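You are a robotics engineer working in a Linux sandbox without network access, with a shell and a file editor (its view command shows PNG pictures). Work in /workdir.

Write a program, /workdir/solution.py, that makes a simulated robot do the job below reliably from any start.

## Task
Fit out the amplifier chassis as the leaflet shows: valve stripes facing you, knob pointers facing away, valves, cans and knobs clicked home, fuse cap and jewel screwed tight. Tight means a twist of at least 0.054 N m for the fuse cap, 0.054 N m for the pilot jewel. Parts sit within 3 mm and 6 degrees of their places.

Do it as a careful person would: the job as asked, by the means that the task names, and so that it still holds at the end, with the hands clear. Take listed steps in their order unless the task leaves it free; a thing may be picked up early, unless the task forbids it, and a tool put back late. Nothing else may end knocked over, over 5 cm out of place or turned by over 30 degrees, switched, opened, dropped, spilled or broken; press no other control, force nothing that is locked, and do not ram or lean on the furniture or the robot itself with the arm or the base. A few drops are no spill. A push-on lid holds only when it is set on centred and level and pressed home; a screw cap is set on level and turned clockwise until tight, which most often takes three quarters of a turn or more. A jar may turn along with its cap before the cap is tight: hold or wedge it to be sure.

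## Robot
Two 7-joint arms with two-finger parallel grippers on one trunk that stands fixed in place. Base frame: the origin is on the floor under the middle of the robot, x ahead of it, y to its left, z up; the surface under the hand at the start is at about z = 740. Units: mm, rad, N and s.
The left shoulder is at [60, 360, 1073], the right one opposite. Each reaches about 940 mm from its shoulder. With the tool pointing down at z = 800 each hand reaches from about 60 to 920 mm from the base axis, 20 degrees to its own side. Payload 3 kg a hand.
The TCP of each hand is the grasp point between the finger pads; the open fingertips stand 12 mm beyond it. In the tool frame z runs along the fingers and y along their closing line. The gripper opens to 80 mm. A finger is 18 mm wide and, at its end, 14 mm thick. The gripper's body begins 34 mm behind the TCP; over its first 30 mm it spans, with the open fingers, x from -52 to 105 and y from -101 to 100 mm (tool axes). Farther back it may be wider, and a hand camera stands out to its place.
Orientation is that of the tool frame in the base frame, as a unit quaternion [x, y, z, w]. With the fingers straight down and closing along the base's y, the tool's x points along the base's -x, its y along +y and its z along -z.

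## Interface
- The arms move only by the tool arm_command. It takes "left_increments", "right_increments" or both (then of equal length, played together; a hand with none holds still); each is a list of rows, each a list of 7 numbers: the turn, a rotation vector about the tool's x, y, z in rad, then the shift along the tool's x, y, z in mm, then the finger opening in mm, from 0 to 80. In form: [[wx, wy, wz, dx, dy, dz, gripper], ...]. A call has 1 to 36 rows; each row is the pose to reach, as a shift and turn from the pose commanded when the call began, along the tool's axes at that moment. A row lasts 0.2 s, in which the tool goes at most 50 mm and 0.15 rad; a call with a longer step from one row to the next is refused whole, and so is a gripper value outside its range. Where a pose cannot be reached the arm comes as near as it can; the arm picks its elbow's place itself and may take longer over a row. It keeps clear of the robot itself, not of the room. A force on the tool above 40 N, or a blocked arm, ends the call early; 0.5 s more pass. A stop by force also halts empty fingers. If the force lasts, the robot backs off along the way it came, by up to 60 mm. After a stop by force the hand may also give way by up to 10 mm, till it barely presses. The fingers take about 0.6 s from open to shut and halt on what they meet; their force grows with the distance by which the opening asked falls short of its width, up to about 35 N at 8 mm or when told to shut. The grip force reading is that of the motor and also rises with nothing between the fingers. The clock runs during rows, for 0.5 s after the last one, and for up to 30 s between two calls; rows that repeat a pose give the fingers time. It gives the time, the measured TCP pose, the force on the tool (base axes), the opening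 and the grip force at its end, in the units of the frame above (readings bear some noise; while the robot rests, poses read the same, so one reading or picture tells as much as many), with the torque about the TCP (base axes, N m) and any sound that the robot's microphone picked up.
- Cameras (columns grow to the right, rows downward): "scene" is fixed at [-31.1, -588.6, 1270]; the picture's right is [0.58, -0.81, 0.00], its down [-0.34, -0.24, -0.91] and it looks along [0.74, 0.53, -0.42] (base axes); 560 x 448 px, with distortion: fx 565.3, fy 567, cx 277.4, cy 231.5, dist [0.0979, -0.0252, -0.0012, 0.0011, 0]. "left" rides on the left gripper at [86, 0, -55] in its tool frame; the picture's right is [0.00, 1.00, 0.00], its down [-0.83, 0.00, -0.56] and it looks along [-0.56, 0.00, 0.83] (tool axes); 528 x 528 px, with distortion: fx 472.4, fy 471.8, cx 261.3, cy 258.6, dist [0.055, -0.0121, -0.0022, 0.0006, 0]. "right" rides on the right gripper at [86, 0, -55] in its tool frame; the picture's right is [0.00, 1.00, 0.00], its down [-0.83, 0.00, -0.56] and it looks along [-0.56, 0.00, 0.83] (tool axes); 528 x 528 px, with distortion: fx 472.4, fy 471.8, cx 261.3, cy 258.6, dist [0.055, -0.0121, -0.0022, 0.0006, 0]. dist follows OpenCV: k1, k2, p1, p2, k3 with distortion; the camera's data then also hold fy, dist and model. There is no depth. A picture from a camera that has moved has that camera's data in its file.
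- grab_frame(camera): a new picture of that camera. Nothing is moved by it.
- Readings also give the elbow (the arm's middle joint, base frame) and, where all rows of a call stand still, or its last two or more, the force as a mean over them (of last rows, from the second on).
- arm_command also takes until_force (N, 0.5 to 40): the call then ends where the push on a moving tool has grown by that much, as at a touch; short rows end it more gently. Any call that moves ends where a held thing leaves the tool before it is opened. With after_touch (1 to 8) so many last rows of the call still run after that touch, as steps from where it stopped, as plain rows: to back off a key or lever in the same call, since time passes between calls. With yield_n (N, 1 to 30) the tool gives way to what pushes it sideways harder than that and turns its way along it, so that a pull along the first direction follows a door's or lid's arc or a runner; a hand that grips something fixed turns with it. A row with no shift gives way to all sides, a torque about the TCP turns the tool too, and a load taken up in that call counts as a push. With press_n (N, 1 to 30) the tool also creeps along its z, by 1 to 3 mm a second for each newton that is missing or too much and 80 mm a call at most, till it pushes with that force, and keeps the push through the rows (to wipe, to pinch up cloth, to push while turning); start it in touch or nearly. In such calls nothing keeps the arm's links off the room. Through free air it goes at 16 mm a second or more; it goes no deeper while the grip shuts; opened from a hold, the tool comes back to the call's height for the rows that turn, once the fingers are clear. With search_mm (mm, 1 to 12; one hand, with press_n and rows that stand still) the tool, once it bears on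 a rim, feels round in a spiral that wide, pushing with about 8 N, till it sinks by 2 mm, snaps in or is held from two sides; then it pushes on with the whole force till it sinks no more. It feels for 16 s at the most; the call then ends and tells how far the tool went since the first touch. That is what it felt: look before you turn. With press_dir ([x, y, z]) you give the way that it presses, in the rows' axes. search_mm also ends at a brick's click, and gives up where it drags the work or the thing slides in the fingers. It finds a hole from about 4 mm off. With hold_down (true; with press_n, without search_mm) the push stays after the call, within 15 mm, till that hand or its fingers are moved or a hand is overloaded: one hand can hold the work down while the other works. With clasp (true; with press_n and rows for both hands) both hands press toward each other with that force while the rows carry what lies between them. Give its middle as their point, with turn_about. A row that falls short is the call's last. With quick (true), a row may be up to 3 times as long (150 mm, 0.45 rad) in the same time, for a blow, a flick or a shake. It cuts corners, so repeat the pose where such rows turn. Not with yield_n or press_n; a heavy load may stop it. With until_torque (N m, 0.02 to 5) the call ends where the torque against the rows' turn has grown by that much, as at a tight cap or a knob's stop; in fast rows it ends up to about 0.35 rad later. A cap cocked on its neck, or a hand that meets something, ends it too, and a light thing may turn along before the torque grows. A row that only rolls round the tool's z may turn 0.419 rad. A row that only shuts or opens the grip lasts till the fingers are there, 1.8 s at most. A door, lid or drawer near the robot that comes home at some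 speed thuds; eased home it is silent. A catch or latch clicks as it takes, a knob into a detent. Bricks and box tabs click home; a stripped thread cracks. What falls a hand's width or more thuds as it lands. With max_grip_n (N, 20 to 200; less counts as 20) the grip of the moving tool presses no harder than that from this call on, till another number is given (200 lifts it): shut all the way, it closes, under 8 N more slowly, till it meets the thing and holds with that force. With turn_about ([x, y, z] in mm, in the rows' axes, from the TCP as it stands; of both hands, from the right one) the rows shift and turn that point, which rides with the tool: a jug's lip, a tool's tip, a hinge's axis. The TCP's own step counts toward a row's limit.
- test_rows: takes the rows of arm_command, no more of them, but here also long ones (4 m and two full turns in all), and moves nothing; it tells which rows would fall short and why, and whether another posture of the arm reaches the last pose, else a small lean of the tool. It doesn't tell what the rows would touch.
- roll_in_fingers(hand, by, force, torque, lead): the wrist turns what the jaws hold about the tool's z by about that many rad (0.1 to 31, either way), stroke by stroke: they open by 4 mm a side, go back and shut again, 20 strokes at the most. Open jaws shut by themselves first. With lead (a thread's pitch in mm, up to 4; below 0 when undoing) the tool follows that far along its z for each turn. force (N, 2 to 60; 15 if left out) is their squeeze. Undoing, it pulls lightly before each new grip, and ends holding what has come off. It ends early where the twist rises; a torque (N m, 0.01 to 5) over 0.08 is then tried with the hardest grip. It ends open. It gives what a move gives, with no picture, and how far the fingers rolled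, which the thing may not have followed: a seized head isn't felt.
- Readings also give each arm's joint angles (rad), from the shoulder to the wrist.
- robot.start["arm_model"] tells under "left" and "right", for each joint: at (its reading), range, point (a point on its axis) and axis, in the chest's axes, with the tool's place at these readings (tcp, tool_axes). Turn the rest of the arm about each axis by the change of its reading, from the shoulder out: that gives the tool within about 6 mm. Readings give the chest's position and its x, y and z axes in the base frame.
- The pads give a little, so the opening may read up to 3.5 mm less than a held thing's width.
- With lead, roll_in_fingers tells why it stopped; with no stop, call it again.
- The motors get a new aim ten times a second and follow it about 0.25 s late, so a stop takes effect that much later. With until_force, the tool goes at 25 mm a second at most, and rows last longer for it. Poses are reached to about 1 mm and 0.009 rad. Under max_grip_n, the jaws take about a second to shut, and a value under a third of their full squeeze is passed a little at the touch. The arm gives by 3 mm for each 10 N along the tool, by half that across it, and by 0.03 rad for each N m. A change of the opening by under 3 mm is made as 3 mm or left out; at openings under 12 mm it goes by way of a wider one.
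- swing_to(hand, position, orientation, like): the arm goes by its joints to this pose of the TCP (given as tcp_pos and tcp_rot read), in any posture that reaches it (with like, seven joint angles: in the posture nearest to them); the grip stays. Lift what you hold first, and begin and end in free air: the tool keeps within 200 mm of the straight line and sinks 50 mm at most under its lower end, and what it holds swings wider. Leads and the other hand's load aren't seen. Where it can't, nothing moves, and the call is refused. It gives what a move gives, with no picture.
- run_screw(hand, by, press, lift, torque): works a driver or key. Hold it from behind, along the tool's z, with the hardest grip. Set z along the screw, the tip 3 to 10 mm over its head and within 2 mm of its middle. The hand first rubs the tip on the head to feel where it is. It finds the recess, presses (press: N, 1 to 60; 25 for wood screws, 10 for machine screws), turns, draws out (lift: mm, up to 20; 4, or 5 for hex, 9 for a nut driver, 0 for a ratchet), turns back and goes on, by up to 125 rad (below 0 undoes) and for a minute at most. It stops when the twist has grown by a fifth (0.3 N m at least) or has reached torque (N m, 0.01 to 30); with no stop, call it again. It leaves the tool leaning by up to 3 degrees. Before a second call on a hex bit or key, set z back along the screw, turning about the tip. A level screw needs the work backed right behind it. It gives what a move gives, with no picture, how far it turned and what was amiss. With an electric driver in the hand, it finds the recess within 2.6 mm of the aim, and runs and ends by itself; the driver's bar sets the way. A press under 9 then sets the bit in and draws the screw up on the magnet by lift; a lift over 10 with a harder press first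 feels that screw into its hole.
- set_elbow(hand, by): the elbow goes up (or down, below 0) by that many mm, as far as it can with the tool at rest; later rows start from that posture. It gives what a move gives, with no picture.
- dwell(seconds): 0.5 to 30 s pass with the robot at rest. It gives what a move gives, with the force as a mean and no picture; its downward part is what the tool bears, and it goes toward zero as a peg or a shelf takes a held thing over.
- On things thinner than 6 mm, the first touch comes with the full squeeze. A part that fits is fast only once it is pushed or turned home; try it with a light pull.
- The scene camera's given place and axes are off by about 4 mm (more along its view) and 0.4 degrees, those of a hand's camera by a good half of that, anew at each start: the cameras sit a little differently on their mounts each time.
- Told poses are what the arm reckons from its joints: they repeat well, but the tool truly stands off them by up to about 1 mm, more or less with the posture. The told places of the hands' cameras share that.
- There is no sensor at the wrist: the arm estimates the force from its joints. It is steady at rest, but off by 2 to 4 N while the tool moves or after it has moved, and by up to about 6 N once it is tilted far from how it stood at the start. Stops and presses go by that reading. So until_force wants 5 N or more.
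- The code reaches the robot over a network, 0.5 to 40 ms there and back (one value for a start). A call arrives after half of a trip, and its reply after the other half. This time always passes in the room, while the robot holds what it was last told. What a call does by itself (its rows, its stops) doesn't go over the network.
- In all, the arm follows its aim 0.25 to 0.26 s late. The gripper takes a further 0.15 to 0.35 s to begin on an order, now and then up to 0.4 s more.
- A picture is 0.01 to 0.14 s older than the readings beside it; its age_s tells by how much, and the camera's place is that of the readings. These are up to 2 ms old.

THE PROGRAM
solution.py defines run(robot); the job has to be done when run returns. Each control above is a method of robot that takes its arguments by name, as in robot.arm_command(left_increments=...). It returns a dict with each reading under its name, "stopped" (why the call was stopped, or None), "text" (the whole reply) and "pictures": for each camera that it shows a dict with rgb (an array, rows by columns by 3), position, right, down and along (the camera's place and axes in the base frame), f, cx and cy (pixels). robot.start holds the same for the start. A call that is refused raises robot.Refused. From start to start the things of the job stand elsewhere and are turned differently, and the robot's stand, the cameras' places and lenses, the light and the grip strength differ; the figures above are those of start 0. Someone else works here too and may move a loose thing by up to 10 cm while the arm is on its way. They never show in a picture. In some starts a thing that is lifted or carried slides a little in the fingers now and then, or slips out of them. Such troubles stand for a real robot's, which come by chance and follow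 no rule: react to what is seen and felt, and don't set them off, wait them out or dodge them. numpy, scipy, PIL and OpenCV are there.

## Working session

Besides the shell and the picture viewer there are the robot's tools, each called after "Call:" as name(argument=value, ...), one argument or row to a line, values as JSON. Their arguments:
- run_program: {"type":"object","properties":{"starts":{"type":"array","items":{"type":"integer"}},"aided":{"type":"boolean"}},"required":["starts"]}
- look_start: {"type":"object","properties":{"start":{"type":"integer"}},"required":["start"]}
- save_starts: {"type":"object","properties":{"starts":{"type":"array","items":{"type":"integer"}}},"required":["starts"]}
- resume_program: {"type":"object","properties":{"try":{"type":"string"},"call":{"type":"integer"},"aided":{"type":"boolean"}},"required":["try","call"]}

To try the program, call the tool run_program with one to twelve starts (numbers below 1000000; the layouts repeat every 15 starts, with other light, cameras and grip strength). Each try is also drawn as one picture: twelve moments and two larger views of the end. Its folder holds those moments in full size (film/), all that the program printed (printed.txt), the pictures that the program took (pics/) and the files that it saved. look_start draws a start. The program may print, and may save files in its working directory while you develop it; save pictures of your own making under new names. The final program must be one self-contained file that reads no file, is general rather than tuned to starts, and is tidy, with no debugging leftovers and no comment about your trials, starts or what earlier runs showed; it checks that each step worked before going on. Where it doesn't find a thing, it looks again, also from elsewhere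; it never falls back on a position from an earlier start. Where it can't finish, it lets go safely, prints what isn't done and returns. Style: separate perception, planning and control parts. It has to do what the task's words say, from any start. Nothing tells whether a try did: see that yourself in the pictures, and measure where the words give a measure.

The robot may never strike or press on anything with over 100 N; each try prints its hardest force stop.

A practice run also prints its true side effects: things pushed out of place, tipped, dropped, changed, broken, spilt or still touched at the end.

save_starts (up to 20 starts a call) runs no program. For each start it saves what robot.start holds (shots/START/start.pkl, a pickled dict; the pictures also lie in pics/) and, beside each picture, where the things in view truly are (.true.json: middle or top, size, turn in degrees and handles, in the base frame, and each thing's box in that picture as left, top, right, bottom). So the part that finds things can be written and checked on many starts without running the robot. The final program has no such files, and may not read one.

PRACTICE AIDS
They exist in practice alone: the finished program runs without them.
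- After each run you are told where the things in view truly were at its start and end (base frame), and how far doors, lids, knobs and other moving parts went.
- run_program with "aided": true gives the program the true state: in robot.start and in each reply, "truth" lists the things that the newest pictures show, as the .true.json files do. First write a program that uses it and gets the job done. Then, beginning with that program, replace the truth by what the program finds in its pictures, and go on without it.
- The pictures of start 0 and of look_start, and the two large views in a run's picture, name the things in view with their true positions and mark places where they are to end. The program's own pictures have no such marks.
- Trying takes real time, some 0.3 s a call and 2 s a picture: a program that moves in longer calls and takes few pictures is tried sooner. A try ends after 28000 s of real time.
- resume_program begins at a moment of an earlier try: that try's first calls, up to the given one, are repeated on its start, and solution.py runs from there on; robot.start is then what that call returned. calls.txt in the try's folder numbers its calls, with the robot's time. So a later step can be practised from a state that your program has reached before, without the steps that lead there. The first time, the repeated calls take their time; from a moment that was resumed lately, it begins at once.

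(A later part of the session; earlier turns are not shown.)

```bash
cd /workdir && ls && ls dev dev/src runs && wc -l dev/src/*.py
```

```text
dev
pics
runs
shots
solution.py
start0
tmp
dev:
base0.py
build.py
calls.py
debug.py
ds.py
exp1.py
exp2.py
exp3.py
layouts.py
lib.py
mkset.py
mont.py
names.py
rec.py
rundet.sh
rv.py
src
t_cal.py
t_cal2.py
t_cal3.py
t_cal4.py
t_cal5.py
t_clut.py
t_col.py
t_dbg.py
t_det.py
t_ev.py
t_geo.py
t_label.py
t_mos.py
t_plan.py
t_press.py
t_show.py
t_touch.py
t_why.py
vis.py
wire.py

dev/src:
00_head.py
10_geometry.py
20_model.py
30_view.py
32_fit.py
34_find.py
36_marks.py
38_scene.py
40_planning.py
42_grasps.py
44_moves.py
50_control.py
55_bench.py
60_skills.py
70_task.py

runs:
002_start0
003_start0
003_start1
004_start0
004_start15
005_start0
005_start15
005_start30
005_start45
005_start60
005_start75
006_start12
006_start27
006_start42
006_start57
006_start72
006_start87
007_start0
007_start12
007_start30
007_start57
007_start60
007_start87
008_start0
008_start1
008_start10
008_start11
008_start2
008_start3
008_start4
008_start5
008_start6
008_start7
008_start8
008_start9
009_start0
009_start8
010_start11
010_start3
010_start6
010_start7
010_start9
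011_start0
011_start5
011_start9
    18 dev/src/00_head.py
   163 dev/src/10_geometry.py
   159 dev/src/20_model.py
   188 dev/src/30_view.py
   169 dev/src/32_fit.py
   291 dev/src/34_find.py
    89 dev/src/36_marks.py
    95 dev/src/38_scene.py
   233 dev/src/40_planning.py
   194 dev/src/42_grasps.py
   116 dev/src/44_moves.py
   107 dev/src/50_control.py
   141 dev/src/55_bench.py
   246 dev/src/60_skills.py
   101 dev/src/70_task.py
  2310 total
```

```bash
cd /workdir/dev && cat src/00_head.py src/10_geometry.py src/20_model.py debug.py build.py
```

```text
"""Fits out the valve amplifier chassis in the order of its leaflet.

The hand cameras are calibrated on the chassis, the loose parts are found by
fitting their shapes to the pictures, and each part is brought into a grip from
above (by passing it from hand to hand, or by standing it up) before it is
pressed or screwed home.  Lengths are in mm, angles in degrees unless they are
joint angles, and a pose is a 4 x 4 matrix; most functions also take stacks.
"""
import itertools
from dataclasses import dataclass, field
from functools import cache, cached_property

import cv2
import numpy as np
from scipy import ndimage
from scipy.optimize import least_squares
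from scipy.spatial.transform import Rotation


# =============================================================================
# Geometry
# =============================================================================

X, Y, Z = np.eye(3)


def length(vectors):
    return np.linalg.norm(vectors, axis=-1)


def unit(vectors):
    vectors = np.asarray(vectors, float)
    return vectors / np.maximum(length(vectors), 1e-9)[..., None]


def wrap(degrees):
    return (degrees + 180) % 360 - 180


def angle_between(a, b):
    return np.degrees(np.arccos(np.clip(np.sum(unit(a) * unit(b), -1), -1, 1)))


def grid(*values):
    """Every combination of the values, as one flat array for each argument."""
    return [g.ravel().astype(float) for g in np.meshgrid(*values, indexing="ij")]


def rotation(vectors):
    """Rotation matrices of rotation vectors (rad)."""
    vectors = np.array(vectors, float)
    return Rotation.from_rotvec(vectors.reshape(-1, 3)).as_matrix().reshape(vectors.shape + (3,))


def rotation_vector(poses):
    """Rotation vectors (rad) of poses or rotation matrices."""
    matrices = np.array(poses[..., :3, :3])
    return Rotation.from_matrix(matrices.reshape(-1, 3, 3)).as_rotvec().reshape(matrices.shape[:-1])


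def frame(axes, origin):
    axes, origin = np.asarray(axes, float), np.asarray(origin, float)
    pose = np.zeros(np.broadcast_shapes(axes.shape[:-2], origin.shape[:-1]) + (4, 4))
    pose[..., :3, :3], pose[..., :3, 3], pose[..., 3, 3] = axes, origin, 1
    return pose


def frame_along(z_axis, x_hint, origin):
    """The pose with this z axis whose x axis is nearest to the hint."""
    z_axis, x_hint = np.broadcast_arrays(unit(z_axis), x_hint)
    y_axis = unit(np.cross(z_axis, x_hint + np.array([1e-6, 2e-6, 0])))
    return frame(np.stack([np.cross(y_axis, z_axis), y_axis, z_axis], -1), origin)


def shift(x=0.0, y=0.0, z=0.0):
    return frame(np.eye(3), np.stack(np.broadcast_arrays(x, y, z), -1))


def turn(axis, degrees):
    return frame(rotation(np.radians(degrees)[..., None] * axis), np.zeros(3))


def nudge(six):
    """The pose of a shift (first three numbers) and a turn (last three, degrees)."""
    six = np.asarray(six, float)
    return frame(rotation(np.radians(six[..., 3:])), six[..., :3])


def inverse(pose):
    axes = np.swapaxes(pose[..., :3, :3], -1, -2)
    return frame(axes, -(axes @ pose[..., :3, 3:])[..., 0])


def apply(pose, points):
    """Points (n x 3, or a single one) carried by a pose or by each of a stack."""
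    points = np.asarray(points)
    if points.ndim == 1:
        return pose[..., :3, :3] @ points + pose[..., :3, 3]
    return points @ np.swapaxes(pose[..., :3, :3], -1, -2) + pose[..., None, :3, 3]


def origin(pose):
    return pose[..., :3, 3]


def axis(pose):
    return pose[..., :3, 2]


def heading(pose):
    return np.degrees(np.arctan2(pose[..., 1, 0], pose[..., 0, 0]))


def gap(a, b):
    """How far two poses lie apart: distance and angle."""
    step = inverse(a) @ b
    return length(origin(step)), np.degrees(length(rotation_vector(step)))


def blend(a, b, fractions):
    """Poses on the straight way from a to b."""
    step, fractions = inverse(a) @ b, np.asarray(fractions)[..., None]
    return a @ frame(rotation(fractions * rotation_vector(step)), fractions * origin(step))


class Solid:
    """A box, or a cylinder along its z axis, given by the pose of its middle and its half sizes."""

    def __init__(self, pose, half, cylinder=False):
        self.pose, self.half, self.cylinder = pose, np.array(half, float), cylinder
        self.back = inverse(pose)

    @classmethod
    def box(cls, low, high):
        low, high = np.array(low, float), np.array(high, float)
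        return cls(shift(*(low + high) / 2), abs(high - low) / 2)

    @classmethod
    def rod(cls, radius, bottom, top, x=0.0, y=0.0):
        return cls(shift(x, y, (bottom + top) / 2), (radius, radius, (top - bottom) / 2), True)

    def at(self, pose):
        return Solid(pose @ self.pose, self.half, self.cylinder)

    def distance(self, points):
        """Signed distance of points from the surface."""
        local = abs(points @ self.back[:3, :3].T + self.back[:3, 3])
        if self.cylinder:
            over = [np.hypot(local[..., 0], local[..., 1]) - self.half[0], local[..., 2] - self.half[2]]
        else:
            over = [local[..., i] - self.half[i] for i in range(3)]
        return np.sqrt(sum(np.maximum(o, 0) ** 2 for o in over)) + np.minimum(np.maximum.reduce(over), 0)

    def blocks(self, eye, points):
        """Which points the solid hides from an eye."""
        start = apply(self.back, eye)
        way = points @ self.back[:3, :3].T + self.back[:3, 3] - start + 1e-9
        enter, leave = np.zeros(way.shape[:-1]), np.ones(way.shape[:-1])
        for i in (2,) if self.cylinder else (0, 1, 2):
            a, b = (-self.half[i] - start[i]) / way[..., i], (self.half[i] - start[i]) / way[..., i]
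            enter, leave = np.maximum(enter, np.minimum(a, b)), np.minimum(leave, np.maximum(a, b))
        if self.cylinder:
            square = np.sum(way[..., :2] ** 2, -1)
            middle = -(way[..., :2] @ start[:2]) / square
            root = np.sqrt(np.maximum(middle ** 2 - (start[:2] @ start[:2] - self.half[0] ** 2) / square, 0))
            enter, leave = np.maximum(enter, middle - root), np.minimum(leave, middle + root)
        return enter < leave

    def surface(self, spacing):
        """Points spread over the surface."""
        ticks = [np.linspace(-h, h, int(np.ceil(2 * h / spacing)) + 1) for h in self.half]
        if self.cylinder:
            count = max(int(2 * np.pi * self.half[0] / spacing), 8)
            angles, heights = grid(np.arange(count) * 2 * np.pi / count, ticks[2])
            points = np.c_[self.half[0] * np.cos(angles), self.half[0] * np.sin(angles), heights]
            points = np.r_[points, [Z * self.half[2], -Z * self.half[2]]]
        else:
            points = np.stack(grid(*ticks), -1)
            points = points[np.any(abs(points) > self.half - 1e-6, axis=1)]
        return apply(self.pose, points)


# =============================================================================
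# The hand, the chassis and the parts
# =============================================================================

PAD_MIDDLE = 3.0        # along the tool's z, from the TCP
WIDE_OPEN = 80.0
FLIP = turn(X, 180)
CAMERA = frame_along((-0.562, 0, 0.827), Y, (86, 0, -55))
HAND_BODY = [
    Solid.box((-20, -102, -105), (20, 102, -34)),
    Solid.box((-52, -16, -76), (-30, 16, -40)),
    Solid(shift(93, 0, -63) @ turn(Y, -34), (13, 13, 13)),
    Solid(shift(53, 0, -79) @ turn(Y, -23), (32, 5, 5)),
    Solid.box((-24, -96, -150), (24, 96, -105)),
    Solid.rod(45, -260, -112),
]
HAND_POINTS = np.concatenate([s.surface(12 if i < 4 else 30) for i, s in enumerate(HAND_BODY)])


def fingers(opening):
    """The solids of both fingers, in the tool frame."""
    half = opening / 2
    steps = ((9, 0, 15, -7, 12), (10, 8, 21, -17, -7), (11, 6, 27, -34, -17))
    return [Solid.box((-x, side * (half + inner), top), (x, side * (half + outer), tip))
            for side in (-1, 1) for x, inner, outer, top, tip in steps]


# The chassis frame has its origin in the middle of the deck; x points away from the user, y to the left.
MAT_LEVEL, TABLE_LEVEL = -53.0, -65.0
TABLE_HEIGHT = 740.0
SOCKET_TOP, DECK_PRINT = 14.0, -1.2
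POWER_SOCKETS = [(62, 84), (62, 28), (62, -28), (62, -84)]
PREAMP_SOCKETS = [(-10, 140), (-10, 60)]
RECTIFIER_SOCKET = (-10, -56)
SOCKETS = POWER_SOCKETS + PREAMP_SOCKETS + [RECTIFIER_SOCKET]
SHAFTS = [(-72, 155), (-72, 97), (-72, 39), (-72, -19)]
FUSE_HOLDER, LAMP = (-10, -150), (-72, -150)
RINGS = [(114, 255), (42, 255), (-30, 255), (-102, 255), (42, 327), (-30, 327), (-102, 327)]
FUSE_STAND = (31, -245)
TABLE_EDGE = -203.0
TABLE = Solid.box((TABLE_EDGE, -1500, -110), (600, 1500, TABLE_LEVEL))
MAT = Solid.box((-172, -380, TABLE_LEVEL), (358, 380, MAT_LEVEL))
CHASSIS = [Solid.box((-102, -195, MAT_LEVEL), (98, 195, DECK_PRINT))] + [
    Solid.box((x0, side * y0, 0), (x1, side * y1, top))
    for side in (-1, 1) for x0, x1, y0, y1, top in ((46, 77, 123, 187, 65), (32, 92, 130, 180, 58))]
LEAFLET = Solid(shift(156, 0, MAT_LEVEL) @ turn(Y, 27) @ shift(40, 0, 150), (40, 209, 152))
STANDS = [Solid.rod(17.5, MAT_LEVEL, -37, *ring) for ring in RINGS] + [Solid.rod(8, MAT_LEVEL, -41, *FUSE_STAND)]
FITTINGS = ([Solid.rod(17, 0, SOCKET_TOP, *socket) for socket in SOCKETS]
            + [Solid.rod(3, 0, 14, *shaft) for shaft in SHAFTS]
            + [Solid.rod(10, 0, 18, *FUSE_HOLDER), Solid.rod(10, 0, 16, *LAMP)])
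FIXTURES = [TABLE, MAT, LEAFLET, *CHASSIS, *STANDS, *FITTINGS]
SUPPORTS = [TABLE, MAT, CHASSIS[0]]


def ground_level(points):
    """The height of the table, the mat or the deck under some points."""
    levels = [np.where(np.all(abs(points - origin(s.pose))[..., :2] < s.half[:2], -1), origin(s.pose)[2] + s.half[2], TABLE_LEVEL)
              for s in SUPPORTS]
    return np.max(levels, 0)


@dataclass(eq=False)
class Kind:
    """The shape of a part: turned round its z axis, with its bottom at the origin and its mark on +x."""
    name: str
    length: float
    width: float
    body: list          # solids that it takes up
    opaque: list        # solids that hide its own edges
    sides: list         # (radius, height, radius, height, weight) of the lines of its outline
    rims: list          # (radius, height, weight, style) of its circular edges
    paint: list         # (radius, lowest, highest, colour, radius of the outline, weight) of its coloured bands
    crown: float        # the height at which it is held from above
    waists: tuple       # the heights at which it may be held from the side
    family: str = "small"

    def __post_init__(self):
        self.points = np.concatenate([solid.surface(6) for solid in self.body])
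        self.middle = Z * self.length / 2
        self.profile = np.array([(s.half[0], origin(s.pose)[2] + height) for s in self.body
                                 for height in np.linspace(-s.half[2], s.half[2], int(s.half[2] / 2.5) + 2)])

    def lowest_line(self, poses):
        """Points along the underside of the part."""
        down = unit(axis(poses) * axis(poses)[..., 2:] - Z)
        return (origin(poses)[..., None, :] + self.profile[:, 1:] * axis(poses)[..., None, :]
                + self.profile[:, :1] * down[..., None, :])


STEP, BRIGHT_LINE, DARK_LINE = 0, 1, -1
BASE_RADIUS, BASE_BOTTOM, BASE_TOP = 16.0, 14.0, 34.0


def valve(name, size, glass, colour):
    shoulder, mica = size - 10.0, glass - 1.9
    return Kind(
        name, size, 2 * max(glass, BASE_RADIUS),
        body=[Solid.rod(10, 0, BASE_BOTTOM), Solid.rod(BASE_RADIUS, BASE_BOTTOM, BASE_TOP),
              Solid.rod(glass, BASE_TOP, size - 6), Solid.rod(glass - 5, size - 6, size)],
        opaque=[Solid.rod(BASE_RADIUS - 0.4, BASE_BOTTOM + 0.3, BASE_TOP - 0.3), Solid.rod(7, 45, size - 17),
                Solid.rod(mica - 1, 44, 45), Solid.rod(mica - 1, size - 18, size - 17),
                Solid.rod(glass - 2, shoulder + 0.5, size - 5), Solid.rod(8, 3, BASE_BOTTOM)],
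        sides=[(BASE_RADIUS, BASE_BOTTOM, BASE_RADIUS, BASE_TOP, 2.0), (glass, 40, glass, shoulder, 0.4),
               (glass - 0.5, shoulder, glass - 3.5, size - 4.5, 0.4), (glass - 3.5, size - 4.5, 6, size - 1, 0.4)],
        rims=[(BASE_RADIUS, BASE_BOTTOM, 1.5, STEP), (BASE_RADIUS, BASE_TOP, 0.8, STEP),
              (mica, 44.7, 0.8, BRIGHT_LINE), (mica, size - 17.3, 0.8, BRIGHT_LINE)],
        paint=[(BASE_RADIUS, BASE_BOTTOM, BASE_TOP, colour, BASE_RADIUS, 2.0), (glass - 3, 46, size - 3, "grey", glass, 1.0),
               (6, 2, 11, "grey", 10, 0.0)],
        crown=size - (19 if size > 80 else 15), waists=(24, 18, 31, *np.arange(38.0, size - 10, 7)), family="valve")


def drum(name, size, radius, colour, crown, waists, grooves=(), family="small"):
    return Kind(name, size, 2 * radius, body=[Solid.rod(radius, 0, size)], opaque=[Solid.rod(radius - 0.3, 0.2, size - 0.2)],
                sides=[(radius, 0, radius, size, 1.0)],
                rims=[(radius, 0, 1.0, STEP), (radius, size, 1.0, STEP), *grooves],
                paint=[(radius, 0, size, colour, radius, 1.0)], crown=crown, waists=waists, family=family)


POWER = valve("power valve", 106.0, 16.5, "dark")
RECTIFIER = valve("rectifier valve", 90.0, 16.5, "orange")
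PREAMP = valve("preamp valve", 78.0, 14.5, "red")
CAN = drum("screening can", 85.0, 20.0, "grey", 68.0, (14, 7, 24, 34, 42.5, 51, 61, 71, 78),
           grooves=[(20.0, 82.6, 0.8, DARK_LINE)], family="can")
KNOB = drum("pointer knob", 18.0, 11.5, "bright", 13.0, (9, 12, 6), grooves=[(11.5, 14.0, 0.6, DARK_LINE)])
CAP = drum("fuse cap", 25.0, 10.5, "dark", 21.0, (12.5, 17))
FUSE = drum("mains fuse", 32.0, 3.0, "grey", 30.0, (16, 26), family="fuse")
JEWEL = Kind("pilot jewel", 20.0, 19.0, body=[Solid.rod(9.7, 0, 12), Solid.rod(8, 12, 20)],
             opaque=[Solid.rod(9.3, 0.2, 11.8), Solid.rod(6.5, 12, 17)],
             sides=[(9.6, 0, 9.6, 12, 1.0), (8.5, 12, 7, 16.5, 1.0), (7, 16.5, 3.5, 19.7, 1.0)],
             rims=[(9.6, 0, 0.7, STEP), (8.5, 12, 1.0, STEP)],
             paint=[(8, 12, 19, "red", 8.5, 1.0), (9.6, 0, 12, "grey", 9.6, 0.3)], crown=12.0, waists=(7, 10))
KINDS = [POWER, RECTIFIER, PREAMP, CAN, FUSE, JEWEL, CAP, KNOB]


MARKED = (POWER, RECTIFIER, PREAMP, KNOB)


@dataclass(eq=False)
class Seat:
    """Where a part is to end, and how it gets home: pushed with some force, or screwed."""
    kind: Kind
    pose: np.ndarray
    entry: float        # how far above its end the part first meets the chassis
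    catch: float        # how far above its end it comes to rest, at most, once it has found its way in
    push: float = 0.0

    def __str__(self):
        return f"{self.kind.name} at ({origin(self.pose)[0]:.0f}, {origin(self.pose)[1]:.0f})"


FACING_USER = turn(Z, 180)
THREAD_PITCH = 1.5
SEATS = ([Seat(POWER, shift(x, y) @ FACING_USER, 14, 10, 25) for x, y in POWER_SOCKETS]
         + [Seat(RECTIFIER, shift(*RECTIFIER_SOCKET) @ FACING_USER, 14, 10, 25)]
         + [Seat(PREAMP, shift(x, y) @ FACING_USER, 14, 10, 25) for x, y in PREAMP_SOCKETS]
         + [Seat(CAN, shift(x, y), 78, 12, 25) for x, y in PREAMP_SOCKETS]
         + [Seat(FUSE, shift(*FUSE_HOLDER, -1), 19, 8, 8), Seat(JEWEL, shift(*LAMP, 3), 13, 6), Seat(CAP, shift(*FUSE_HOLDER, 10.5), 21, 6)]
         + [Seat(KNOB, shift(x, y, 1), 13, 10, 22) for x, y in SHAFTS])

# ---------------------------------------------------------------- development only
import builtins as _b, pickle as _pk, time as _time, traceback as _tb
np.set_printoptions(precision=1,suppress=True,linewidth=200)
_logf=None
def print(*a,**k):
    global _logf
    if _logf is None: _logf=open('log.txt','w')
    _b.print('[%d %.0f]'%(_Rec.n,_Rec.clock),*a,**k,file=_logf,flush=True)
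class _Rec:
    n=0; clock=0; truth=None
    def __init__(s,r):
        s._r=r; s.start=r.start; s.Refused=r.Refused; s.f=open('rec.pkl','wb'); s._put('start',{},r.start)
    def _put(s,name,kw,r):
        d={k:v for k,v in r.items() if k!='pictures'}
        d['pictures']={c:{k:v for k,v in p.items() if k!='rgb'} for c,p in (r.get('pictures') or {}).items()}
        _pk.dump((name,kw,d),s.f); s.f.flush()
        if r.get('truth'): _Rec.truth=r['truth']
        _Rec.clock=r.get('clock',_Rec.clock)
    def __getattr__(s,name):
        def call(**kw):
            try: r=getattr(s._r,name)(**kw)
            except s._r.Refused as e:
                print('REFUSED',name,e); _pk.dump((name,kw,{'refused':str(e)}),s.f); raise
            _Rec.n+=1; s._put(name,kw,r)
            ex=[l for l in r['text'].split('\n') if l and not l.startswith(('left_','right_','chest','clock','left joints','right joints','taken','every row','stops so far')) and 'changed by as much' not in l]
            if ex: print('   >>',name,[e[:160] for e in ex])
            return r
        return call
def GRIP(grip):
    g=inverse(grip); a=-axis(g); pitch=angle_between(a,Z); cam=g[:3,0]
    return 's%.0f p%.0f r%.0f'%(apply(g,Z*3)[2],pitch*np.sign(-g[2,0]+1e-6),np.degrees(np.arctan2(-g[0,1],g[1,1]))%360-180)
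def TRUTH(bench,part):
    a=bench.arms[0] if not bench.arms[1].part else bench.arms[1]
    mine='%s %s ax %s mk %s%.0f'%(part.kind.name.split()[0],part.middle,np.round(axis(part.pose),2).tolist(),'' if part.marked else '?',heading(part.pose))
    T=[t for t in (_Rec.truth or []) if t['name']==part.kind.name]
    if not T: print('   mine',mine); return
    t=min(T,key=lambda t:length(apply(a.base,np.array(t['centre'],float))-part.middle))
    print('   mine',mine,'| err',part.middle-apply(a.base,np.array(t['centre'],float)),'true yaw',t['yaw'],'tilt',t['tilt'],'my tilt %.0f'%angle_between(axis(part.pose),Z))
def SHOW(bench):
    for a in bench.arms: print(a.side,'chassis',origin(inverse(a.base)),'mount',origin(a.mount))
    print('loose',[(p.kind.name.split()[0][:4]+p.kind.name.split()[-1][0],*p.middle[:2].astype(int).tolist()) for p in bench.scene.loose])
def GIVE_UP(job,seat):
    print('GAVE UP',seat); _b.print('GAVE UP',seat); job.finish()
    for a in job.bench.arms: a.part=None
_view=Bench.view
def _logged_view(self,arm):
    v=_view(self,arm)
    _pk.dump(('view',{},dict(refused=1,side=arm.side,tool=v.tool,mount=v.mount,base=arm.base,opening=arm.opening,mat_tone=arm.mat_tone,other=(self.other(arm).pose,self.other(arm).opening),n=_Rec.n,
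        held=[(a.side,a.part.kind.name,a.part.grip,a.pose) for a in self.arms if a.part],loose=[(p.kind.name,p.pose) for p in self.scene.loose] if self.scene else [],
        fitted=[SEATS.index(s) for s in self.scene.fitted] if self.scene else [])),arm.robot.f)
    return v
Bench.view=_logged_view
_run=run
def run(robot):
    t=_time.time()
    try: _run(_Rec(robot))
    except Exception:
        print(_tb.format_exc()); _b.print(_tb.format_exc()[-600:])
    print('real %.0f cpu %.0f'%(_time.time()-t,_time.process_time()))
import sys,glob
# build.py [final | extra files...]  -> solution.py ; always writes dev/lib.py (importable)
src=''.join(open(f).read() for f in sorted(glob.glob('/workdir/dev/src/*.py')))
open('/workdir/dev/lib.py','w').write(src)
a=sys.argv[1:]
if a==['lib']: sys.exit()
if a==['final']: src=''.join(l for l in src.splitlines(True) if not l.rstrip().endswith('#D'))
else:
    src+=''.join('\n'+open(f).read() for f in a)+open('/workdir/dev/debug.py').read()
open('/workdir/solution.py','w').write(src.rstrip()+'\n')
compile(src,'s','exec'); print(len(src.splitlines()),'lines')
```

```bash
cd /workdir/dev && cat src/30_view.py src/32_fit.py
```

```text
# =============================================================================
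# Perception: pictures and the chassis
# =============================================================================

def lookup(image, pixels):
    """Bilinear samples of an image at pixels (any shape by 2)."""
    flat = np.nan_to_num(pixels.reshape(-1, 2)).astype(np.float32)
    padded = np.pad(flat, ((0, -len(flat) % 512 + 512), (0, 0))).reshape(-1, 512, 2)
    values = cv2.remap(image, padded, None, cv2.INTER_LINEAR, borderMode=cv2.BORDER_REPLICATE)
    return values.reshape((-1,) + image.shape[2:])[:len(flat)].reshape(pixels.shape[:-1] + image.shape[2:])


def blur(image, sigma):
    return cv2.GaussianBlur(image, (0, 0), sigma)


class View:
    """A picture, the pose of the hand that took it, and the solids that may hide things in it."""

    def __init__(self, picture, tool, mount, hands=(), fixed=(), mat_tone=None):
        self.rgb = picture["rgb"].astype(np.float32)
        self.grey = np.log(self.rgb.mean(2) + 8)
        self.focal = np.array([picture["f"], picture["fy"]], float)
        self.centre = np.array([picture["cx"], picture["cy"]], float)
        self.lens = np.array(picture["dist"], float)
        self.tool, self.mount, self.hands, self.fixed = tool, mount, list(hands), list(fixed)
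        self.smoothed, self.mat_tone = {}, mat_tone

    def smooth(self, sigma):
        sigma = round(sigma * 2) / 2
        if sigma not in self.smoothed:
            self.smoothed[sigma] = blur(self.rgb, sigma)
        return self.smoothed[sigma]

    @property
    def pose(self):
        return self.tool @ self.mount

    @property
    def eye(self):
        return origin(self.pose)

    def project(self, points, pose=None):
        pose = self.pose if pose is None else pose
        local = (points - origin(pose)) @ pose[:3, :3]
        x, y = np.clip(np.moveaxis(local[..., :2] / np.maximum(local[..., 2:], 1e-3), -1, 0), -1, 1)
        k1, k2, p1, p2, k3 = self.lens
        r2 = x * x + y * y
        radial = 1 + r2 * (k1 + r2 * (k2 + r2 * k3))
        bent = [x * radial + 2 * p1 * x * y + p2 * (r2 + 2 * x * x), y * radial + p1 * (r2 + 2 * y * y) + 2 * p2 * x * y]
        return np.stack(bent, -1) * self.focal + self.centre

    def shows(self, points, others=()):
        """Which points lie inside the picture and behind none of the solids."""
        pixels = self.project(points)
        shown = np.all((pixels > 3) & (pixels < np.array(self.grey.shape[::-1]) - 4), -1)
        for solid in [*self.hands, *self.fixed, *others]:
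            shown &= ~solid.blocks(self.eye, points)
        return shown

    def covered_by(self, solids, grow=0):
        """A mask of the pixels on which the solids lie."""
        mask = np.zeros(self.grey.shape, np.uint8)
        for solid in solids:
            points = solid.surface(max(solid.half.max() / 10, 4))
            points = points[(points - self.eye) @ axis(self.pose) > 15]
            if len(points) > 2:
                cv2.fillConvexPoly(mask, cv2.convexHull(np.round(self.project(points)).astype(np.int32)), 1)
        return cv2.dilate(mask, np.ones((2 * grow + 1,) * 2)) > 0

    @cached_property
    def tones(self):
        """For each pixel: log brightness, red against green, and green against blue."""
        red, green, blue = np.moveaxis(np.log(self.smooth(1.0) + 4), 2, 0)
        return np.stack([(red + green + blue) / 3, red - green, green - blue], 2)

    def plan_view(self, image, pose, half, step):
        """The image as it lies on a square of a pose's xy plane: rows along x, columns along y."""
        ticks = np.arange(-half, half + step / 2, step)
        points = apply(pose, np.stack(grid(ticks, ticks, [0]), -1)).reshape(len(ticks), len(ticks), 3)
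        return lookup(image, self.project(points)), ticks, points


def circle(radius, degrees):
    angles = np.radians(degrees)
    return radius * np.stack([np.cos(angles), np.sin(angles), 0 * angles], -1)


@dataclass
class Landmark:
    """A ring of dots on the chassis: the pin holes of a socket or the dial round a shaft."""
    centre: np.ndarray
    dots: np.ndarray
    dot_radius: float
    sign: int

    def response(self, patch, step):
        """How well the ring fits round each pixel of a plan view of the grey image."""
        size = self.dot_radius / step
        spots = self.sign * (blur(patch, 0.6 * size) - blur(patch, 1.4 * size))
        each = np.sort([ndimage.shift(spots, -dot[:2] / step, order=1) for dot in self.dots], 0)
        return each.mean(0), each[1]


PIN_HOLES = circle(8.75, np.arange(22.5, 360, 45))
DIAL_DOTS = circle(15.0, np.arange(-135, 136, 33.75))
LANDMARKS = ([Landmark(np.array([x, y, SOCKET_TOP]), PIN_HOLES, 1.6, -1) for x, y in SOCKETS]
             + [Landmark(np.array([x, y, DECK_PRINT]), DIAL_DOTS, 1.0, 1) for x, y in SHAFTS])


def find_chassis(view, around):
    """The rough pose of the chassis from the pattern of its sockets, or None."""
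    step, socket = 1.0, LANDMARKS[0]
    plane = shift(around[0], around[1], TABLE_HEIGHT - TABLE_LEVEL + SOCKET_TOP)
    patch, ticks, points = view.plan_view(view.grey, plane, 300, step)
    holes = blur(patch, 7 / step) - blur(patch, 2.5 / step)
    pins = blur(patch, 1.4 * socket.dot_radius / step) - blur(patch, 0.6 * socket.dot_radius / step)
    ring = np.mean([ndimage.shift(pins, dot[:2] / step, order=1) for dot in circle(8.75, np.arange(0, 360, 15))], 0)
    likely = np.clip(np.minimum(holes / 0.25, ring / 0.025), 0, 1) * view.shows(points)
    likely = blur(cv2.dilate(likely.astype(np.float32), np.ones((5, 5))), 1.0)
    best_score, best = 0, None
    for yaw in np.arange(-24, 24.1, 1.0):
        spots = apply(turn(Z, yaw), np.c_[SOCKETS, np.zeros(len(SOCKETS))])
        score = sum(np.roll(likely, -np.round(spot[:2] / step).astype(int), (0, 1)) for spot in spots)
        if score.max() > best_score:
            row, column = np.unravel_index(score.argmax(), score.shape)
            best_score, best = score.max(), plane @ shift(ticks[row], ticks[column], -SOCKET_TOP) @ turn(Z, yaw)
    return best if best_score > 4.2 else None


def sight_landmarks(view, chassis, search, others=()):
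    """Landmarks seen within some mm of where they are expected: chassis points and their pixels."""
    step, found = 0.33, []
    for mark in LANDMARKS:
        place = chassis @ shift(*mark.centre)
        if view.shows(apply(place, mark.dots * 1.15), others).sum() < len(mark.dots):
            continue
        patch, ticks, _ = view.plan_view(view.grey, place, length(mark.dots[0]) + search + 4, step)
        mean, weakest = mark.response(patch, step)
        inside = np.maximum.outer(abs(ticks), abs(ticks)) <= search
        peak = np.array(np.unravel_index(np.argmax((mean + weakest) * inside), mean.shape))
        peak += np.array(np.unravel_index(mean[peak[0] - 1:peak[0] + 2, peak[1] - 1:peak[1] + 2].argmax(), (3, 3))) - 1
        if weakest[tuple(peak)] < max(0.02, 0.35 * mean[tuple(peak)]):
            continue
        lines = (mean[peak[0] - 1:peak[0] + 2, peak[1]], mean[peak[0], peak[1] - 1:peak[1] + 2])
        fine = [np.clip((a - c) / (2 * min(a - 2 * b + c, -1e-9)), -1, 1) for a, b, c in lines]
        found.append(np.r_[mark.centre, view.project(apply(place, np.r_[ticks[peak] + np.array(fine) * step, 0]))])
    found = np.reshape(found, (-1, 5))
    return found[:, :3], found[:, 3:]


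def calibrate(views, chassis):
    """The camera's true place on the hand, and the chassis as this arm reckons it."""
    sightings = [(view, *sight_landmarks(view, chassis, 7)) for view in views]
    sightings = [s for s in sightings if len(s[1]) >= 4]
    if len(sightings) < 3:
        return None

    def unpack(x):
        return CAMERA @ nudge(x[:6]), chassis @ nudge([*x[6:9], 0, 0, x[9]])

    def misfit(x):
        mount, placed = unpack(x)
        errors = [view.project(apply(placed, points), view.tool @ mount) - pixels for view, points, pixels in sightings]
        return np.r_[np.concatenate(errors).ravel(), x[:3] / 2.5, x[3:6] / 0.25]

    fit = least_squares(misfit, np.zeros(10), loss="soft_l1")
    return unpack(fit.x) if np.median(abs(fit.fun)) < 1.0 else None



def locate_camera(view, others=()):
    """The small move that takes a hand from where it is reckoned to be to where it sees itself, or None."""
    points, pixels = sight_landmarks(view, np.eye(4), 4, others)
    if len(points) < 2:
        return None
    about = shift(*origin(view.tool))

    def correction(six):
        return about @ nudge(six) @ inverse(about)

    def misfit(six):
        errors = view.project(points, correction(six) @ view.pose) - pixels
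        return np.r_[errors.ravel() / 0.2, six[:3] / 1.0, six[3:] / 0.2]

    fit = least_squares(misfit, np.zeros(6), loss="soft_l1")
    return correction(fit.x) if length(fit.x[:3]) < 4 else None


# =============================================================================
# Perception: fitting the shape of a part to pictures
# =============================================================================

def contour(kind, eye):
    """Edges of a part as seen from a point in its frame: points, tangents, weights and styles."""
    bearing, distance = np.degrees(np.arctan2(eye[1], eye[0])), np.hypot(eye[0], eye[1]) + 1e-6
    pieces = []
    for r0, s0, r1, s1, weight in kind.sides:
        count = max(int(np.hypot(r1 - r0, s1 - s0) / 2.2), 2)
        along = (np.arange(count) + 0.7) / (count + 0.4)
        radii, heights = r0 + along * (r1 - r0), s0 + along * (s1 - s0)
        cosine = (radii + (r0 - r1) / (s1 - s0) * (heights - eye[2])) / distance
        for side in (-1, 1):
            outward = circle(1, bearing + side * np.degrees(np.arccos(np.clip(cosine, -1, 1))))
            pieces.append((outward * radii[:, None] + Z * heights[:, None], unit(outward * (r1 - r0) + Z * (s1 - s0)),
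                           weight * (abs(cosine) < 1), np.full(count, STEP)))
    for radius, height, weight, style in kind.rims:
        angles = np.linspace(-180, 180, max(int(radius * 2.6), 16), endpoint=False)
        near = abs(angles) < 80 if style else np.ones(len(angles))
        pieces.append((circle(radius, bearing + angles) + Z * height, circle(1, bearing + angles + 90),
                       weight * near, np.full(len(angles), style)))
    points, tangents, weights, styles = (np.concatenate(column) for column in zip(*pieces))
    weights = weights * length(np.cross(tangents, unit(points - eye)))
    keep = weights > 0.1
    for solid in kind.opaque:
        keep &= ~solid.blocks(eye, points)
    return points[keep], tangents[keep], weights[keep], styles[keep]


class EdgeMatch:
    """For each edge point of a part, the contrast in one view along a line across it."""

    def __init__(self, kind, pose, view, span, grain, others):
        points, tangents, weights, styles = contour(kind, apply(inverse(pose), view.eye))
        shown = view.shows(apply(pose, points), others)
        self.view, self.points, self.expected = view, points[shown], weights[shown]
        self.scale = view.focal[0] / length(apply(pose, kind.middle) - view.eye)
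        world = apply(pose, self.points)
        self.pixels = view.project(world)
        along = unit(view.project(world + tangents[shown] @ pose[:3, :3].T * 0.3) - self.pixels)
        self.normals = along[:, ::-1] * [1, -1]
        width, reach = float(np.clip(grain * self.scale, 0.7, 3.0)), max(span * self.scale, 1.6)
        self.offsets = np.linspace(-reach, reach, 2 * int(np.clip(2 * reach / width, 6, 24)) + 1)
        self.contrast = self.measure(along, styles[shown], width)
        self.strength = self.contrast / (self.contrast + 0.12)
        self.found, self.weights = self.nearest_edges()

    def measure(self, along, styles, width):
        image = self.view.smooth(width * 0.8)
        centres = self.pixels[:, None] + self.offsets[:, None] * self.normals[:, None]

        def colours(across):
            spots = centres + across * self.normals[:, None]
            return (lookup(image, spots + along[:, None] * 0.6 * self.scale)
                    + lookup(image, spots - along[:, None] * 0.6 * self.scale)) / 2

        before, after = colours(-width), colours(width)
        level = (before + after).mean(-1) / 2 + 25
        hues = [np.diff(np.log(side + 12), axis=-1) * [1.7, 1.0] for side in (before, after)]
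        contrast = np.hypot((after - before).mean(-1) / level, length(hues[1] - hues[0]))
        if styles.any():
            flank = max(1.6, 1.1 * self.scale)
            middle, sign = colours(0).mean(-1), styles[:, None]
            rise = [sign * (middle - colours(side * flank).mean(-1)) for side in (-1, 1)]
            line = np.maximum(0.7 * np.minimum(*rise) + 0.3 * np.maximum(*rise), 0) * 1.6 / level
            contrast = np.where(sign != 0, line, contrast)
        return contrast

    def nearest_edges(self):
        """For each point the offset (pixels) of the likeliest edge, and how much it counts."""
        contrast, offsets = self.contrast, self.offsets
        peak = (contrast[:, 1:-1] >= contrast[:, :-2]) & (contrast[:, 1:-1] > contrast[:, 2:])
        merit = peak * self.strength[:, 1:-1] * np.exp(-1.2 * (offsets[1:-1] / offsets[-1]) ** 2)
        rows, best = np.arange(len(merit)), merit.argmax(1) + 1
        a, b, c = (contrast[rows, best + i] for i in (-1, 0, 1))
        fine = np.clip((a - c) / (2 * np.minimum(a - 2 * b + c, -1e-9)), -1, 1)
        weights = self.expected * self.strength[rows, best] * (merit.max(1, initial=0) > 0)
        return offsets[best] + fine * (offsets[1] - offsets[0]), weights

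    def moved(self, poses):
        """How far (pixels) the edge points lie along their lines, for a pose or a stack."""
        return np.sum((self.view.project(apply(poses, self.points)) - self.pixels) * self.normals, -1)

    def misfit(self, poses):
        """Distances (mm) of the edge points from their edges."""
        return (self.moved(poses) - self.found) / self.scale

    def votes(self, shifts):
        """How much edge the points meet when they move along their lines by rows of pixels."""
        ridges = self.strength - 0.6 * ndimage.uniform_filter1d(self.strength, 9, axis=1)
        columns = np.clip(np.round((shifts - self.offsets[0]) / (self.offsets[1] - self.offsets[0])), 0, len(self.offsets) - 1)
        return ridges[np.arange(len(ridges)), columns.astype(int)] @ self.expected


def match_edges(kind, pose, views, span, grain, others):
    matches = [EdgeMatch(kind, pose, view, span, grain, others) for view in views]
    return [match for match in matches if len(match.points) > 5]


def search_edges(kind, pose, views, about, ranges, others=()):
    """The pose, among those on a grid of shifts and turns in a frame, that meets the most edges."""
    steps = np.stack(grid(*ranges), -1)
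    used = np.flatnonzero(np.ptp(steps, axis=0) > 0)
    probes = about @ nudge(np.eye(6)[used] * 0.1) @ inverse(about) @ pose
    matches = match_edges(kind, pose, views, 1.4 * abs(steps[:, :3]).max(), 0.9, others)
    if not matches:
        return pose
    votes = sum(match.votes(steps[:, used] @ match.moved(probes) / 0.1) for match in matches)
    votes = votes * (1 - 0.04 * np.sum((steps[:, used] / abs(steps[:, used]).max(0)) ** 2, 1))
    return about @ nudge(steps[votes.argmax()]) @ inverse(about) @ pose


def near_to(pose, kind, spread, tilt):
    """A prior: the part's middle lies within spread (mm, for x, y, z) and its axis within tilt of a pose."""
    def misfit(poses):
        moved = (apply(poses, kind.middle) - apply(pose, kind.middle)) / spread
        return np.concatenate([moved, (axis(poses) - axis(pose)) / np.radians(tilt)], -1)
    return misfit


def fit_edges(kind, pose, views, prior, spans=(2.5, 1.4, 0.8), others=()):
    """The pose that lays a part's edges on those of the views, and how well they agree (0 to 1)."""
    centre = shift(*kind.middle)
    probes = centre @ nudge(np.r_[np.zeros((1, 6)), np.eye(6)[:5] * 0.05]) @ inverse(centre)
    for span in spans:
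        matches = match_edges(kind, pose, views, span, span / 5, others)
        if not matches:
            return pose, 0.0
        tolerance = np.concatenate([np.full(len(m.points), max(span / 3.5, 0.5 / m.scale)) for m in matches])
        weights = np.concatenate([m.weights for m in matches])
        for _ in range(4):
            errors = np.concatenate([m.misfit(pose @ probes) for m in matches], 1) / tolerance
            trust = weights / (1 + errors[0] ** 2) ** 2
            errors = np.c_[errors * np.sqrt(trust / 3), prior(pose @ probes)]
            slopes = (errors[1:] - errors[0]).T / 0.05
            step = np.linalg.solve(slopes.T @ slopes + 1e-3 * np.eye(5), -slopes.T @ errors[0])
            pose = pose @ centre @ nudge([*step, 0]) @ inverse(centre)
    agreement = sum(m.weights @ np.exp(-(m.misfit(pose) / max(0.6, 0.9 / m.scale)) ** 2) for m in matches)
    return pose, agreement / sum(m.expected.sum() for m in matches)


def between_pads(kind, tool, grip):
    """A prior: the part lies near a grip, square to the pads and midway between them."""
    loose, station = near_to(tool @ grip, kind, 4.0, 8.0), apply(inverse(grip), Z * PAD_MIDDLE) * Z

    def misfit(poses):
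        local = inverse(tool) @ poses
        return np.c_[loose(poses), apply(local, station)[:, 1] / 0.3, axis(local)[:, 1] / np.radians(0.8)]
    return misfit


def fit_in_hand(kind, grip, view, reach=6.0):
    """The grip in which the hand's own camera sees a part, within some mm of the expected one, and the agreement."""
    about = view.tool @ shift(z=PAD_MIDDLE)
    shifts, swings = np.linspace(-reach, reach, 13), np.linspace(-1, 1, 11) * reach * 1.5
    pose = search_edges(kind, view.tool @ grip, [view], about, (shifts, [0], shifts, [0], swings, [0]))
    pose, agreement = fit_edges(kind, pose, [view], between_pads(kind, view.tool, inverse(view.tool) @ pose), (2.0, 1.2, 0.7, 0.5))
    return inverse(view.tool) @ pose, agreement


def track(kind, pose, view, others=()):
    """The pose of a part in a new view, a few mm at most from the expected one, and the agreement."""
    shifts = np.linspace(-3, 3, 13)
    about = frame(view.pose[:3, :3], apply(pose, kind.middle))
    pose = search_edges(kind, pose, [view], about, (shifts, shifts, [0], [0], [0], [0]), others)
    return fit_edges(kind, pose, [view], near_to(pose, kind, 1.0, 1.5), (1.6, 1.0, 0.6), others)
```

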